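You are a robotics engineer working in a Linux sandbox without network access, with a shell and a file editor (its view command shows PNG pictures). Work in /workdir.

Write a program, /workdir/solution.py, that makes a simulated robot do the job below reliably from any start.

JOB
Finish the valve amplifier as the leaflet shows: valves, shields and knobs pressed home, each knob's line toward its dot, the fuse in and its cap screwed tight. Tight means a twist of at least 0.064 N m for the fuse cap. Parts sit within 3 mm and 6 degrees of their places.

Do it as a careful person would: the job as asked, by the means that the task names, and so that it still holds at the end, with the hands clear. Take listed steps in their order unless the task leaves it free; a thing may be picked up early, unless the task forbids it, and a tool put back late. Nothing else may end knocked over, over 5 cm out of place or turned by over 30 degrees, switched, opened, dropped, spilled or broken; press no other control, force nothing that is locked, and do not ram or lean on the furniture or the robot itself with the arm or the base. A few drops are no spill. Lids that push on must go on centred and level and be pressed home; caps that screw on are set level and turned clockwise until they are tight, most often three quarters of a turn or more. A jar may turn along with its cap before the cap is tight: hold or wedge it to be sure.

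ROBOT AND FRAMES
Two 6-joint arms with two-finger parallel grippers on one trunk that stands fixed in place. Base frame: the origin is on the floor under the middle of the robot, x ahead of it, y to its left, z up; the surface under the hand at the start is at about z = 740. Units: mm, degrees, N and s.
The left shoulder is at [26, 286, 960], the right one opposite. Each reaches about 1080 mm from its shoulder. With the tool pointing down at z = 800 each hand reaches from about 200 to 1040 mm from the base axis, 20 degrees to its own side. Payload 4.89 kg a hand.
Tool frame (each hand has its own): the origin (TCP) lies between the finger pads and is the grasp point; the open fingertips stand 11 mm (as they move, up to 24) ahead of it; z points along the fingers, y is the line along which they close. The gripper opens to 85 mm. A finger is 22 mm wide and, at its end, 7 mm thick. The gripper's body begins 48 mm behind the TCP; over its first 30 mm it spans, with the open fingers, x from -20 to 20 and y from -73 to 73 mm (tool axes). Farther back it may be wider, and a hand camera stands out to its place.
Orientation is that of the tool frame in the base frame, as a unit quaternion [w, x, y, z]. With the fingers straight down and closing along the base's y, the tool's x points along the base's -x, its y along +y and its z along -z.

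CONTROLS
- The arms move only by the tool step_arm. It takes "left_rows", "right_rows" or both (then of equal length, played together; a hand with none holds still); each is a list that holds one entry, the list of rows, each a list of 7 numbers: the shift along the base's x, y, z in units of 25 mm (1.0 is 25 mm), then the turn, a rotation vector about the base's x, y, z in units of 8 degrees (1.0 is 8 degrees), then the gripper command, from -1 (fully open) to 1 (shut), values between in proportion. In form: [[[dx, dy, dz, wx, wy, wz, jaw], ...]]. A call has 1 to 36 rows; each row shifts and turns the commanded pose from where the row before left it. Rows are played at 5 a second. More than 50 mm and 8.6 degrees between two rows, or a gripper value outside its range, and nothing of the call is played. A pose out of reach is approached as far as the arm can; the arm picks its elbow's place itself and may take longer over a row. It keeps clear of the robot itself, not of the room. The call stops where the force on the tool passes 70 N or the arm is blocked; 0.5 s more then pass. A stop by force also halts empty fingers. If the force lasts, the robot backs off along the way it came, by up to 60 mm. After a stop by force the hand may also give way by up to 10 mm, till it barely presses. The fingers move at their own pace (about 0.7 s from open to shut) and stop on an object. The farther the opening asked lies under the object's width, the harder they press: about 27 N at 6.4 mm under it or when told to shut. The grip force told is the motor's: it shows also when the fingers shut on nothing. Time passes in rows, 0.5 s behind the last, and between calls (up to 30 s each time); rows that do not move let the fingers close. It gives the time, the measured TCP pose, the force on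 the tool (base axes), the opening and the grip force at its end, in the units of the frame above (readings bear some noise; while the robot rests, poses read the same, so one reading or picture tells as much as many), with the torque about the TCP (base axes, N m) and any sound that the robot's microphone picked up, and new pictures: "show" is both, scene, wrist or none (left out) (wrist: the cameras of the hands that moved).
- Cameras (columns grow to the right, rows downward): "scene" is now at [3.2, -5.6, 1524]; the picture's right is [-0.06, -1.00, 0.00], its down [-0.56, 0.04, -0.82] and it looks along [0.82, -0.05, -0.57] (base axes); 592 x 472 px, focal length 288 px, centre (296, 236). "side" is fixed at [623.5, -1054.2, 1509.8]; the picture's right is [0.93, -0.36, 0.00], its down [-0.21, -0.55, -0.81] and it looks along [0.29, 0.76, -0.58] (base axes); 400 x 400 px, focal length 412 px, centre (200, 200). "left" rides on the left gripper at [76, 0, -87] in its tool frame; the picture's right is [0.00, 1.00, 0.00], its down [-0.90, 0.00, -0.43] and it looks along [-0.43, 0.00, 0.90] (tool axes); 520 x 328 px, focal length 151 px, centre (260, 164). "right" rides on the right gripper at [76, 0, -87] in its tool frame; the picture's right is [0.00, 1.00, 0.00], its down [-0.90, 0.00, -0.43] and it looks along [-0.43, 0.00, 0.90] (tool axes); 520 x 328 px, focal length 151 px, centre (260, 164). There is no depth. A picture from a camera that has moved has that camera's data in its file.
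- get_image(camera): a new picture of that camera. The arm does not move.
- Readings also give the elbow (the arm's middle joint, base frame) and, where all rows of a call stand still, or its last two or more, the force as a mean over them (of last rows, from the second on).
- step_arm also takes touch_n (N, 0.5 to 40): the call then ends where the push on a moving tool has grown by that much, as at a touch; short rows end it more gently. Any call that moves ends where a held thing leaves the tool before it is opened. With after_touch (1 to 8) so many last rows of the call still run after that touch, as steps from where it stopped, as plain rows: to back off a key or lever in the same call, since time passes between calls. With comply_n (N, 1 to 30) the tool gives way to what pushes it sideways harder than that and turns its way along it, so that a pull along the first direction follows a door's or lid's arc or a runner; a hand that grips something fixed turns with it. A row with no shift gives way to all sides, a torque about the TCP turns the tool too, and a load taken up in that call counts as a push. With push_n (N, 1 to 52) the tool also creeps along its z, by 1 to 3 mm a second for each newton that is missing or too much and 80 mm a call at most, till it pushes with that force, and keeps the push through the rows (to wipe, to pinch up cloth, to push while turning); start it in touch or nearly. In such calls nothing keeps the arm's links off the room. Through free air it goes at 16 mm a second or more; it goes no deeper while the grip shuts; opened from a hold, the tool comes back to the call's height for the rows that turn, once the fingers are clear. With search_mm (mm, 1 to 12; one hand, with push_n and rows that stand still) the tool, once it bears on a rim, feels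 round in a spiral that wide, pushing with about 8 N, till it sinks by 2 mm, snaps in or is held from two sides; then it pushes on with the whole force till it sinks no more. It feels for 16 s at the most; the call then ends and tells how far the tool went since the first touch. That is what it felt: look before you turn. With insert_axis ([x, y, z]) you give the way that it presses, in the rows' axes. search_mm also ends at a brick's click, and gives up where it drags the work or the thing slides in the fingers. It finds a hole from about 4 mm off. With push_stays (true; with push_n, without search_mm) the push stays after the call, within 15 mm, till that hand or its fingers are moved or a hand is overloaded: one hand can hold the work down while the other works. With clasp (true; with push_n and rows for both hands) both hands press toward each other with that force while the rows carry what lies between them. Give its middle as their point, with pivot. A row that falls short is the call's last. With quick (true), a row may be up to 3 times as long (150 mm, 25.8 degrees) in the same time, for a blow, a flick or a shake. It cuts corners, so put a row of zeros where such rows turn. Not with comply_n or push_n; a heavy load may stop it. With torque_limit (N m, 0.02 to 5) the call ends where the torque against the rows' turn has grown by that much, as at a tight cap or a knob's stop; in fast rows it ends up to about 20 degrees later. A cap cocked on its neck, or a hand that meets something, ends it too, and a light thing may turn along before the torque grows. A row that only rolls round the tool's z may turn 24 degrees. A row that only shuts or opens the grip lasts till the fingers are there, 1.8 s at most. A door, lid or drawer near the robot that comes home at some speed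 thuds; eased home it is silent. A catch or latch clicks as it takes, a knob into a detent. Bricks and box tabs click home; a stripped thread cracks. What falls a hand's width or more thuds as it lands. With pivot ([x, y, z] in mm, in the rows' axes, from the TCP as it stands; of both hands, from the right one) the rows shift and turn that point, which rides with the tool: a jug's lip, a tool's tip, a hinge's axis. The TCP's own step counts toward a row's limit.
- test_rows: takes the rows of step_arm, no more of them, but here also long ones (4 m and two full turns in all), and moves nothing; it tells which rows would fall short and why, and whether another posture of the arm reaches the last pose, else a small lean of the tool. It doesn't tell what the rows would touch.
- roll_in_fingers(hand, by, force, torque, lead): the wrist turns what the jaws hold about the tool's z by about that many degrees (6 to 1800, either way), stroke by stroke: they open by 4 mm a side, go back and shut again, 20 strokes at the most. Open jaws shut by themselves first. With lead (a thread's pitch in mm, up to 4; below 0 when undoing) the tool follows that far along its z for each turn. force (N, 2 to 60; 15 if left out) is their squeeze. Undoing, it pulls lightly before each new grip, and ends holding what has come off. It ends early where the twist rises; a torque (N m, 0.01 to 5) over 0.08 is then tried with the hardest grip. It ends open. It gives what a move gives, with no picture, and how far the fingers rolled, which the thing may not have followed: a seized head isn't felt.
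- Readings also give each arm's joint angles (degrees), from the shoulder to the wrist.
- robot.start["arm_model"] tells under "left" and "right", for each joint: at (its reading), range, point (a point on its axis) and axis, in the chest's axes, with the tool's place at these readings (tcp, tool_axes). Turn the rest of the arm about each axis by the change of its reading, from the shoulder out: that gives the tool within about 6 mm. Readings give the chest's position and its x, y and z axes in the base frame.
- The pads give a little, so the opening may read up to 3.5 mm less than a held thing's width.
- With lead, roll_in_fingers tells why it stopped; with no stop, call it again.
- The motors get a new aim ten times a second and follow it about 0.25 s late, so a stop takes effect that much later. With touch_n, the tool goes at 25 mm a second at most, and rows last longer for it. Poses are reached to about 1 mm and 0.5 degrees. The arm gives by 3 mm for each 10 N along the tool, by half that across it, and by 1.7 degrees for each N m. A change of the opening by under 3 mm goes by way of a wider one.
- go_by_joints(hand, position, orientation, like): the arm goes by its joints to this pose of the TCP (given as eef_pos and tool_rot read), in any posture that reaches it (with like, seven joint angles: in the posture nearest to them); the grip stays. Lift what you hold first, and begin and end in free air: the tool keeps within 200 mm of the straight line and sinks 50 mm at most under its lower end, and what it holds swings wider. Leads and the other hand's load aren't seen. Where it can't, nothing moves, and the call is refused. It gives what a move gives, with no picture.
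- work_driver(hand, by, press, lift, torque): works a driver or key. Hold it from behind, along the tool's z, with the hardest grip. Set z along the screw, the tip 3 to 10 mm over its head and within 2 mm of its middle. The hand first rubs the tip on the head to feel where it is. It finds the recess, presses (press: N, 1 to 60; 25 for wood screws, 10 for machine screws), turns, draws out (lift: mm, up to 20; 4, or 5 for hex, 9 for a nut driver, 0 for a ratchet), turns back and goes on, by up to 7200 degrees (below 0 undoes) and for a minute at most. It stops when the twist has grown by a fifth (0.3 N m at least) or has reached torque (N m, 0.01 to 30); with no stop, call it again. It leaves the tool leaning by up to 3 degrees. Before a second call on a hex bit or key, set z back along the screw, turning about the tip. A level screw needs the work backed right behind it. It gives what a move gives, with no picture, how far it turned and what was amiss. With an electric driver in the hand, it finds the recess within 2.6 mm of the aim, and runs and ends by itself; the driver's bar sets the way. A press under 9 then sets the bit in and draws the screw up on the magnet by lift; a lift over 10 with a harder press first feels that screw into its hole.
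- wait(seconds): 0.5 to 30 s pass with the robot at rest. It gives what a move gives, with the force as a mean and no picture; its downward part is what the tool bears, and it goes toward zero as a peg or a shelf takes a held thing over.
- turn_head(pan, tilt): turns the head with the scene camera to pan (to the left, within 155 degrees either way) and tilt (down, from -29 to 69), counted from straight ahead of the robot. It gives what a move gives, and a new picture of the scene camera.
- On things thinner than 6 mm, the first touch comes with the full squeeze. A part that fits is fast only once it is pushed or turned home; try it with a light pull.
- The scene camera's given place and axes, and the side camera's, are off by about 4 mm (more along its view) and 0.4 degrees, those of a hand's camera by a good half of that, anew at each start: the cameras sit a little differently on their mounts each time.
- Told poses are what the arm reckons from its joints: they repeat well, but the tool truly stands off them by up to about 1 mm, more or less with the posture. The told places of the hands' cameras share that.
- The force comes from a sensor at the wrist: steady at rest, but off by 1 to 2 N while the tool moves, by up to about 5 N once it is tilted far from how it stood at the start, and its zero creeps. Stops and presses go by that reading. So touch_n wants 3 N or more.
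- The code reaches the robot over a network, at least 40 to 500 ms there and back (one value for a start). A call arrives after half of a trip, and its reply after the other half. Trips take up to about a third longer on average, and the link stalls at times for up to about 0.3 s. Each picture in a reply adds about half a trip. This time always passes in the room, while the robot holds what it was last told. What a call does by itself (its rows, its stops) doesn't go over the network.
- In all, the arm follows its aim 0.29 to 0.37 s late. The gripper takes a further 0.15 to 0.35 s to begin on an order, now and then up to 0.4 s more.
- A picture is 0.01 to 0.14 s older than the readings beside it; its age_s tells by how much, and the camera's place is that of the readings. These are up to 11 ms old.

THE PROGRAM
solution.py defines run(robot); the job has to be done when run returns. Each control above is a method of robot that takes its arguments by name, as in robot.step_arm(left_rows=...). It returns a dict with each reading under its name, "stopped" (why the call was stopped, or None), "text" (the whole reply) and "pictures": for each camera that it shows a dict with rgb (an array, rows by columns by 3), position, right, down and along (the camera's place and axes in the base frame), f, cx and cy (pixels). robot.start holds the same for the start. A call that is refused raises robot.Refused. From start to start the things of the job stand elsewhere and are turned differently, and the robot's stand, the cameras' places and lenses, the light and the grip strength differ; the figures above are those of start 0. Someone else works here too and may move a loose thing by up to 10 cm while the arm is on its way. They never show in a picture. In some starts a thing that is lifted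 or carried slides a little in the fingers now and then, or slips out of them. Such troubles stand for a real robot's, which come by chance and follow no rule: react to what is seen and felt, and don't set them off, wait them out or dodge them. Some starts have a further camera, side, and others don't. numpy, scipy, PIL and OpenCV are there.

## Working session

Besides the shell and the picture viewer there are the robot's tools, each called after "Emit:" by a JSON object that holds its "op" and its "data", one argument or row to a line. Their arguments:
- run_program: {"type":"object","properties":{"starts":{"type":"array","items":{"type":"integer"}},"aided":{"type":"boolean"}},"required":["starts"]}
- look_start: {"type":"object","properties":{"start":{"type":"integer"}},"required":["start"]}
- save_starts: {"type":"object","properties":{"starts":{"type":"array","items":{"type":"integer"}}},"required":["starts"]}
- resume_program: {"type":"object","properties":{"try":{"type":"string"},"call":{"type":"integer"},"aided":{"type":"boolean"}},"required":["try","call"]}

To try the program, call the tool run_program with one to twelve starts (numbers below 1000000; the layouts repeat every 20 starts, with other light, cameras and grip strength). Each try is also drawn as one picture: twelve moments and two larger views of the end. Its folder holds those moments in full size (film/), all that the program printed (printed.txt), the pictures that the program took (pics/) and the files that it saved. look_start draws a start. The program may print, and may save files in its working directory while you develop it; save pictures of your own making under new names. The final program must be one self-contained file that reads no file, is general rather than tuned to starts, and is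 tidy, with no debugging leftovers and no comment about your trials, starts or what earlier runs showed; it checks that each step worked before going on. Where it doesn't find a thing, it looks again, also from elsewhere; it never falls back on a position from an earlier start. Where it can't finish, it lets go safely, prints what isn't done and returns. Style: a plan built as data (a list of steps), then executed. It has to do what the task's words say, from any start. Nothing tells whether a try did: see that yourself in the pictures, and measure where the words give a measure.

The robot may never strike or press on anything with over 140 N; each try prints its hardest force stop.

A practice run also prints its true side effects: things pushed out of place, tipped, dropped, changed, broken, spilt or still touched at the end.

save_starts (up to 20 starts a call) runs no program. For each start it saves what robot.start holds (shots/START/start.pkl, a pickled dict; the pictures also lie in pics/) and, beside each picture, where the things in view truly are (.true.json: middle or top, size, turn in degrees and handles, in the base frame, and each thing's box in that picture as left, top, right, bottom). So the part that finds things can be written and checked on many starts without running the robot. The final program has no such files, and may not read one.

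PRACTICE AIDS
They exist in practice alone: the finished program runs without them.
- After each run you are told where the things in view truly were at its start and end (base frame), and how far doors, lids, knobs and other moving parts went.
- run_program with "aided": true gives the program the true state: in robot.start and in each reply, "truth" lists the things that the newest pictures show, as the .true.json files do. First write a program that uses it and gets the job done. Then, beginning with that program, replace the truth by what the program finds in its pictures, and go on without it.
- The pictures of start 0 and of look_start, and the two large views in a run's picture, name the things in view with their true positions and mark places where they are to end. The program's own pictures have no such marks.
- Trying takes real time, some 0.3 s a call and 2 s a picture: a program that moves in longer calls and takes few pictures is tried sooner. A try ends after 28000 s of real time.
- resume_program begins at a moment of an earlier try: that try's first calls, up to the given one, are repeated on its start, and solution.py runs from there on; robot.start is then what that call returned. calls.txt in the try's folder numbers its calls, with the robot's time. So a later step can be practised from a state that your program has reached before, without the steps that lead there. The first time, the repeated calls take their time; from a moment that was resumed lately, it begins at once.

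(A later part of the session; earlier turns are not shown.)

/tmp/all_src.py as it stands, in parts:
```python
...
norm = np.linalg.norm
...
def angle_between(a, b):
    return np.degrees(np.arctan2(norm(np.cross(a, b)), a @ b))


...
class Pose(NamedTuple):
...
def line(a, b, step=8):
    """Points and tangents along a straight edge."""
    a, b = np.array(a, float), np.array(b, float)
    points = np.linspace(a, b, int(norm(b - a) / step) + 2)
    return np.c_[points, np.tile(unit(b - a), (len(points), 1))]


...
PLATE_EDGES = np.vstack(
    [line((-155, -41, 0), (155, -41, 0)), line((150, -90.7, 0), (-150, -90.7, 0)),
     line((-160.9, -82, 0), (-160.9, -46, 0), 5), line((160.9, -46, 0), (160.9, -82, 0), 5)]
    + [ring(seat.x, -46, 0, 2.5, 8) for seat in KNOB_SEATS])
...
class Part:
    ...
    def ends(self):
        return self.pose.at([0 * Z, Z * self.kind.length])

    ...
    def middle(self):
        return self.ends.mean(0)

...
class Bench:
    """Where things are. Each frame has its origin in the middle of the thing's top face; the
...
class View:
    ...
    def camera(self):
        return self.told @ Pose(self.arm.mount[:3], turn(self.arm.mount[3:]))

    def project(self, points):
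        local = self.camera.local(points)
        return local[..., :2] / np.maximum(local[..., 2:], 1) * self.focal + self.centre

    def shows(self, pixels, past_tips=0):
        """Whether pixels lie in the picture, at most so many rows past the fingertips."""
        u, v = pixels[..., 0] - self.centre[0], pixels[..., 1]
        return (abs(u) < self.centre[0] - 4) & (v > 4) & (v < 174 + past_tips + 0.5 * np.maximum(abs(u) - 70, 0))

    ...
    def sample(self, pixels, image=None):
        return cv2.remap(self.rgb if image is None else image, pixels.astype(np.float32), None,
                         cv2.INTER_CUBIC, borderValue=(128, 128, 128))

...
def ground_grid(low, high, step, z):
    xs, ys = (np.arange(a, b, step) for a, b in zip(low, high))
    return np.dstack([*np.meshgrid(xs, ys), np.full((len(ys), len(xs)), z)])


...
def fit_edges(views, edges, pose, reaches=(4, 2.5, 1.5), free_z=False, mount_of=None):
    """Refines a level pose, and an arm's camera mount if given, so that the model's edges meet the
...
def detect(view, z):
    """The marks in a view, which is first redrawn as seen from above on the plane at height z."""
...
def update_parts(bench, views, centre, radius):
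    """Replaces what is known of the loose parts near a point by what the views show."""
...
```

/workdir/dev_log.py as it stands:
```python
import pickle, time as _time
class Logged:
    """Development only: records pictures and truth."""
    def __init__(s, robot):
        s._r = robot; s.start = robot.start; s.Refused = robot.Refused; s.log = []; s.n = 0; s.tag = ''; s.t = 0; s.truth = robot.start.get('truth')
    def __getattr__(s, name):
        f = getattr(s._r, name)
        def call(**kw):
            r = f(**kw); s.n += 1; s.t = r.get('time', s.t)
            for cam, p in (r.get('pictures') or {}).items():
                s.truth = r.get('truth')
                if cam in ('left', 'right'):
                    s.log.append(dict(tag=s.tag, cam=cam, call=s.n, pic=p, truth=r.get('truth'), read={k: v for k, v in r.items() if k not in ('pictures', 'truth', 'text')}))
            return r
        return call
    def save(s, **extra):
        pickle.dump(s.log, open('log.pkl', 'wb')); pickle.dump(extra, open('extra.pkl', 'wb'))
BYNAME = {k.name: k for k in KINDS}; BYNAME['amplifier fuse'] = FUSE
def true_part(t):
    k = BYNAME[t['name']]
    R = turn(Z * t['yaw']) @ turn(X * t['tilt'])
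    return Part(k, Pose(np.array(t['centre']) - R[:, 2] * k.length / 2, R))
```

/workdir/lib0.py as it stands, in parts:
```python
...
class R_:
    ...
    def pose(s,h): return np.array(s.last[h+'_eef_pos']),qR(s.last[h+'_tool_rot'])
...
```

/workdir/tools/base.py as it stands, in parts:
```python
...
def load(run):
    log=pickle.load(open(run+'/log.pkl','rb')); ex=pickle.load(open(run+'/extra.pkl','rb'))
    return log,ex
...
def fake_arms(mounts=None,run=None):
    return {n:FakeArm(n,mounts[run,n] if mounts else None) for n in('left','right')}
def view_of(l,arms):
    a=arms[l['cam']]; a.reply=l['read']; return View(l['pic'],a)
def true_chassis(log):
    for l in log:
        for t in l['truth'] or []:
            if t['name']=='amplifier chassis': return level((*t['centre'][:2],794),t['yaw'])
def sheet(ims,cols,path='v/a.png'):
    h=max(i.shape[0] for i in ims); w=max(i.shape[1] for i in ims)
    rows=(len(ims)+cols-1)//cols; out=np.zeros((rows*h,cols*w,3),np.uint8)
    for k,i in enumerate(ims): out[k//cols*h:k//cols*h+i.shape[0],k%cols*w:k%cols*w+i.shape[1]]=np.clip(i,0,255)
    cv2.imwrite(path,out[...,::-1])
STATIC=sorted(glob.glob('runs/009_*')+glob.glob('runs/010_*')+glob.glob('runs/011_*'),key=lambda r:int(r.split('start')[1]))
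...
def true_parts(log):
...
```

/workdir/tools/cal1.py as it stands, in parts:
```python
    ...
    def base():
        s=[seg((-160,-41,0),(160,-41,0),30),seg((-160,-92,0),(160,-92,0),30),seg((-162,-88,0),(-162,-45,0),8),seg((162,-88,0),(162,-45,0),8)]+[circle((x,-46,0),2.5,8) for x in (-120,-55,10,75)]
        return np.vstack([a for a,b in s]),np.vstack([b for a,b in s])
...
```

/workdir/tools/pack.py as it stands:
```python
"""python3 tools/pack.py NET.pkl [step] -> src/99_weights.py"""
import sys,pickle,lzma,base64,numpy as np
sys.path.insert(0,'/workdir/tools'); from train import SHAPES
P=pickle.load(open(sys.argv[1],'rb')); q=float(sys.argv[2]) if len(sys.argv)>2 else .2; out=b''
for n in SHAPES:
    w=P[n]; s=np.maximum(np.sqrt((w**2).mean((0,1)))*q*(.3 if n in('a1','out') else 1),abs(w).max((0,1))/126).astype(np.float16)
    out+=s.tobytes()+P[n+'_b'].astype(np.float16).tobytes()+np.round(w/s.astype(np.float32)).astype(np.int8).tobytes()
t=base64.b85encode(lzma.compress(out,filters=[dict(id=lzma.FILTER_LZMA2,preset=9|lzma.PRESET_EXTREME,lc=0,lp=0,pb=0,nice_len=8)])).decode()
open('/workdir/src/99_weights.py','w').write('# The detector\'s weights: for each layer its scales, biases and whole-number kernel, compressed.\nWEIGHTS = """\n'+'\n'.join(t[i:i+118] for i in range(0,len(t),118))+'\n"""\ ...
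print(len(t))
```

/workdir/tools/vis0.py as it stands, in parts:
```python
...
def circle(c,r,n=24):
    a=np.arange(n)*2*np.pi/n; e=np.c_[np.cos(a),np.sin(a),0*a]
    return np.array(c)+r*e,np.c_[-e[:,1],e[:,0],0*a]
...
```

```bash
cd /workdir && python3 tools/pack.py nets/v1.pkl && cat > tools/ev_scan.py <<'E'
exec(open('/workdir/tools/base.py').read())
mounts=pickle.load(open('v/mounts.pkl','rb'))
def compare(found,truth,tag):
    out=[]; left=list(found); errs=[]
    for t in truth:
        c=[f for f in left if f.kind is t.kind and norm(f.middle-t.middle)<15]
        if not c: out.append(f'MISS {t.kind.name} {t.middle.round()} tilt {t.tilt:.0f}'); continue
        f=c[0]; left.remove(f); d=f.middle-t.middle; a=angle_between(f.pose.axis,t.pose.axis); errs.append(norm(d[:2]))
        if norm(d[:2])>3 or abs(d[2])>3 or a>3 or t.tilt>3: out.append(f'{t.kind.name} t{t.tilt:.0f} d{d.round(1)} a{a:.0f}')
    out+=[f'FALSE {f.kind.name} {f.middle.round()} tilt {f.tilt:.0f}' for f in left]
    print(tag,len(truth),'xy %.1f/%.1f'%(np.mean(errs),max(errs)),'; '.join(out),flush=True)
if __name__=='__main__':
  for run in STATIC[int(sys.argv[1])::2]:
    log,ex=load(run); arms=fake_arms(mounts,run); t0=time.time()
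    b=Bench(**{k:Pose(*v) for k,v in ex['bench'].items()})
    vs=[view_of(l,arms) for l in log if l['tag']=='scan']
    b.chassis=fit_edges(vs,PLATE_EDGES,true_chassis(log),free_z=True)[0]
    for v in vs: v.marks=detect(v,775)
    t1=time.time()
    update_parts(b,vs,b.mat.p,2000)
    compare(b.parts,true_parts([l for l in log if l['tag']=='scan']),run[9:]+' %.1fs %.1fs'%(t1-t0,time.time()-t1))
E
export OPENBLAS_NUM_THREADS=1; python3 tools/ev_scan.py 0 > /tmp/e0 2>&1 & python3 tools/ev_scan.py 1 > /tmp/e1 2>&1; wait; cat /tmp/e0 /tmp/e1
```

```text
64930
start20 1.7s 0.3s 15 xy 1.1/2.4 
start22 1.7s 0.3s 15 xy 0.5/1.1 FALSE small valve [1157. -441.  768.] tilt 0
start24 1.5s 0.3s 15 xy 0.7/2.1 power valve t24 d[ 0.4 -1.9 -2.3] a5; rectifier valve t91 d[ 0.5  1.4 -8.1] a1; valve shield t90 d[ 2.1 -0.2 -3.6] a2; control knob t35 d[ 0.   1.1 -0.2] a12
start26 1.4s 0.3s 15 xy 1.1/1.6 
start28 1.6s 0.3s 15 xy 1.0/2.3 
start30 1.9s 0.4s 15 xy 1.0/1.4 
start32 2.1s 0.4s 15 xy 0.5/1.2 FALSE power valve [767. 339. 791.] tilt 46
start34 1.5s 0.3s 15 xy 1.2/1.8 
start36 1.5s 0.3s 15 xy 1.0/2.7 power valve t91 d[-0.5  2.6 -5.6] a3; control knob t98 d[-1.5  1.2 -3.2] a84; control knob t98 d[ 0.1  0.3 -2. ] a7
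start38 1.3s 0.7s 15 xy 1.8/7.7 MISS power valve [748. 116. 764.] tilt 91; power valve t99 d[-2.6 -7.3  2.4] a5; rectifier valve t91 d[ 2.2 -2.1 -7.3] a1; control knob t34 d[-0.2 -1.5  1.1] a9
start21 1.6s 0.3s 15 xy 0.8/1.3 MISS power valve [494. 398. 761.] tilt 98; MISS power valve [514. 324. 790.] tilt 0; FALSE power valve [530. 361. 806.] tilt 51; FALSE power valve [480. 360. 741.] tilt 88
start23 1.5s 0.4s 15 xy 1.5/9.7 power valve t91 d[-9.5  1.7 11. ] a5; power valve t99 d[0.7 0.  0.2] a3; control knob t98 d[ 0.1 -2.1 -3.8] a29
start25 1.4s 0.3s 15 xy 0.8/1.5 
start27 1.6s 0.3s 15 xy 0.7/1.4 
start29 1.6s 0.4s 15 xy 1.1/2.3 valve shield t90 d[ 2.   0.1 -1.4] a1
start31 1.5s 0.3s 15 xy 0.4/1.1 valve shield t90 d[ 0.5  1.  -0.2] a2; control knob t98 d[ 0.2  0.2 -2. ] a68
start33 1.8s 0.3s 15 xy 0.6/1.3 valve shield t90 d[ 1.1 -0.7  0.1] a2
start35 1.6s 0.3s 15 xy 0.8/3.3 valve shield t90 d[ 2.3 -2.4 -4.9] a6
start37 1.4s 0.3s 15 xy 0.6/3.0 valve shield t90 d[ 1.4 -2.6 -4.5] a4; FALSE power valve [1011.   37.  789.] tilt 0
start39 1.4s 0.4s 15 xy 0.8/2.7 MISS power valve [639. 450. 764.] tilt 91; valve shield t90 d[2.7 0.2 2.2] a1; control knob t98 d[-0.8  0.6  0.8] a78
```

```bash
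cd /workdir && cat > tools/show_marks.py <<'E'
"""show_marks RUN x y z [tag] : crops around a point in each view with the marks"""
exec(open('/workdir/tools/base.py').read())
mounts=pickle.load(open('v/mounts.pkl','rb'))
def crops(vs,c,half=90,S=240,parts=()):
    ims=[]
    for v in vs:
        eye=v.camera.p
        if not v.shows(v.project(c),80) or norm((c-eye)[:2])>1.5*(eye[2]-c[2]): continue
        g=ground_grid(c[:2]-half,c[:2]+half-.01,2*half/S,c[2]); im=np.clip(v.sample(v.project(g)),0,255).astype(np.uint8).copy()
        px=lambda p:tuple(np.round((eye[:2]+(p-eye)[:2]*(c[2]-eye[2])/(p-eye)[2]-c[:2]+half)*S/2/half).astype(int).tolist())
        for e,r,s in zip(v.marks.end,v.marks.ray,v.marks.scores):
            q=px(eye+r); cv2.circle(im,q,2,(255,0,0) if e else (0,255,0),-1); cv2.putText(im,'PRsSKCF'[s.argmax()]+'%d'%(s.max()*10),(q[0]+4,q[1]),0,.4,(255,255,0),1)
        for p in parts: cv2.line(im,px(p.ends[0]),px(p.ends[1]),(0,255,255),1); cv2.circle(im,px(p.ends[1]),4,(0,255,255),1)
        ims.append(im)
    return ims
if __name__=='__main__':
    ims=[]
    for a in sys.argv[1:]:
        n,x,y,z,tag=a.split(','); run=[r for r in STATIC if r.endswith('t'+n)][0]; log,ex=load(run); arms=fake_arms(mounts,run)
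        vs=[view_of(l,arms) for l in log if l['tag']==tag]
        for v in vs: v.marks=detect(v,775)
        ims+=crops(vs,np.array([x,y,z],float))[:10]
    sheet(ims,5)
E
python3 tools/show_marks.py 21,500,370,770,scan 38,748,116,764,scan 39,639,450,764,scan
```

```text
(no output)
```

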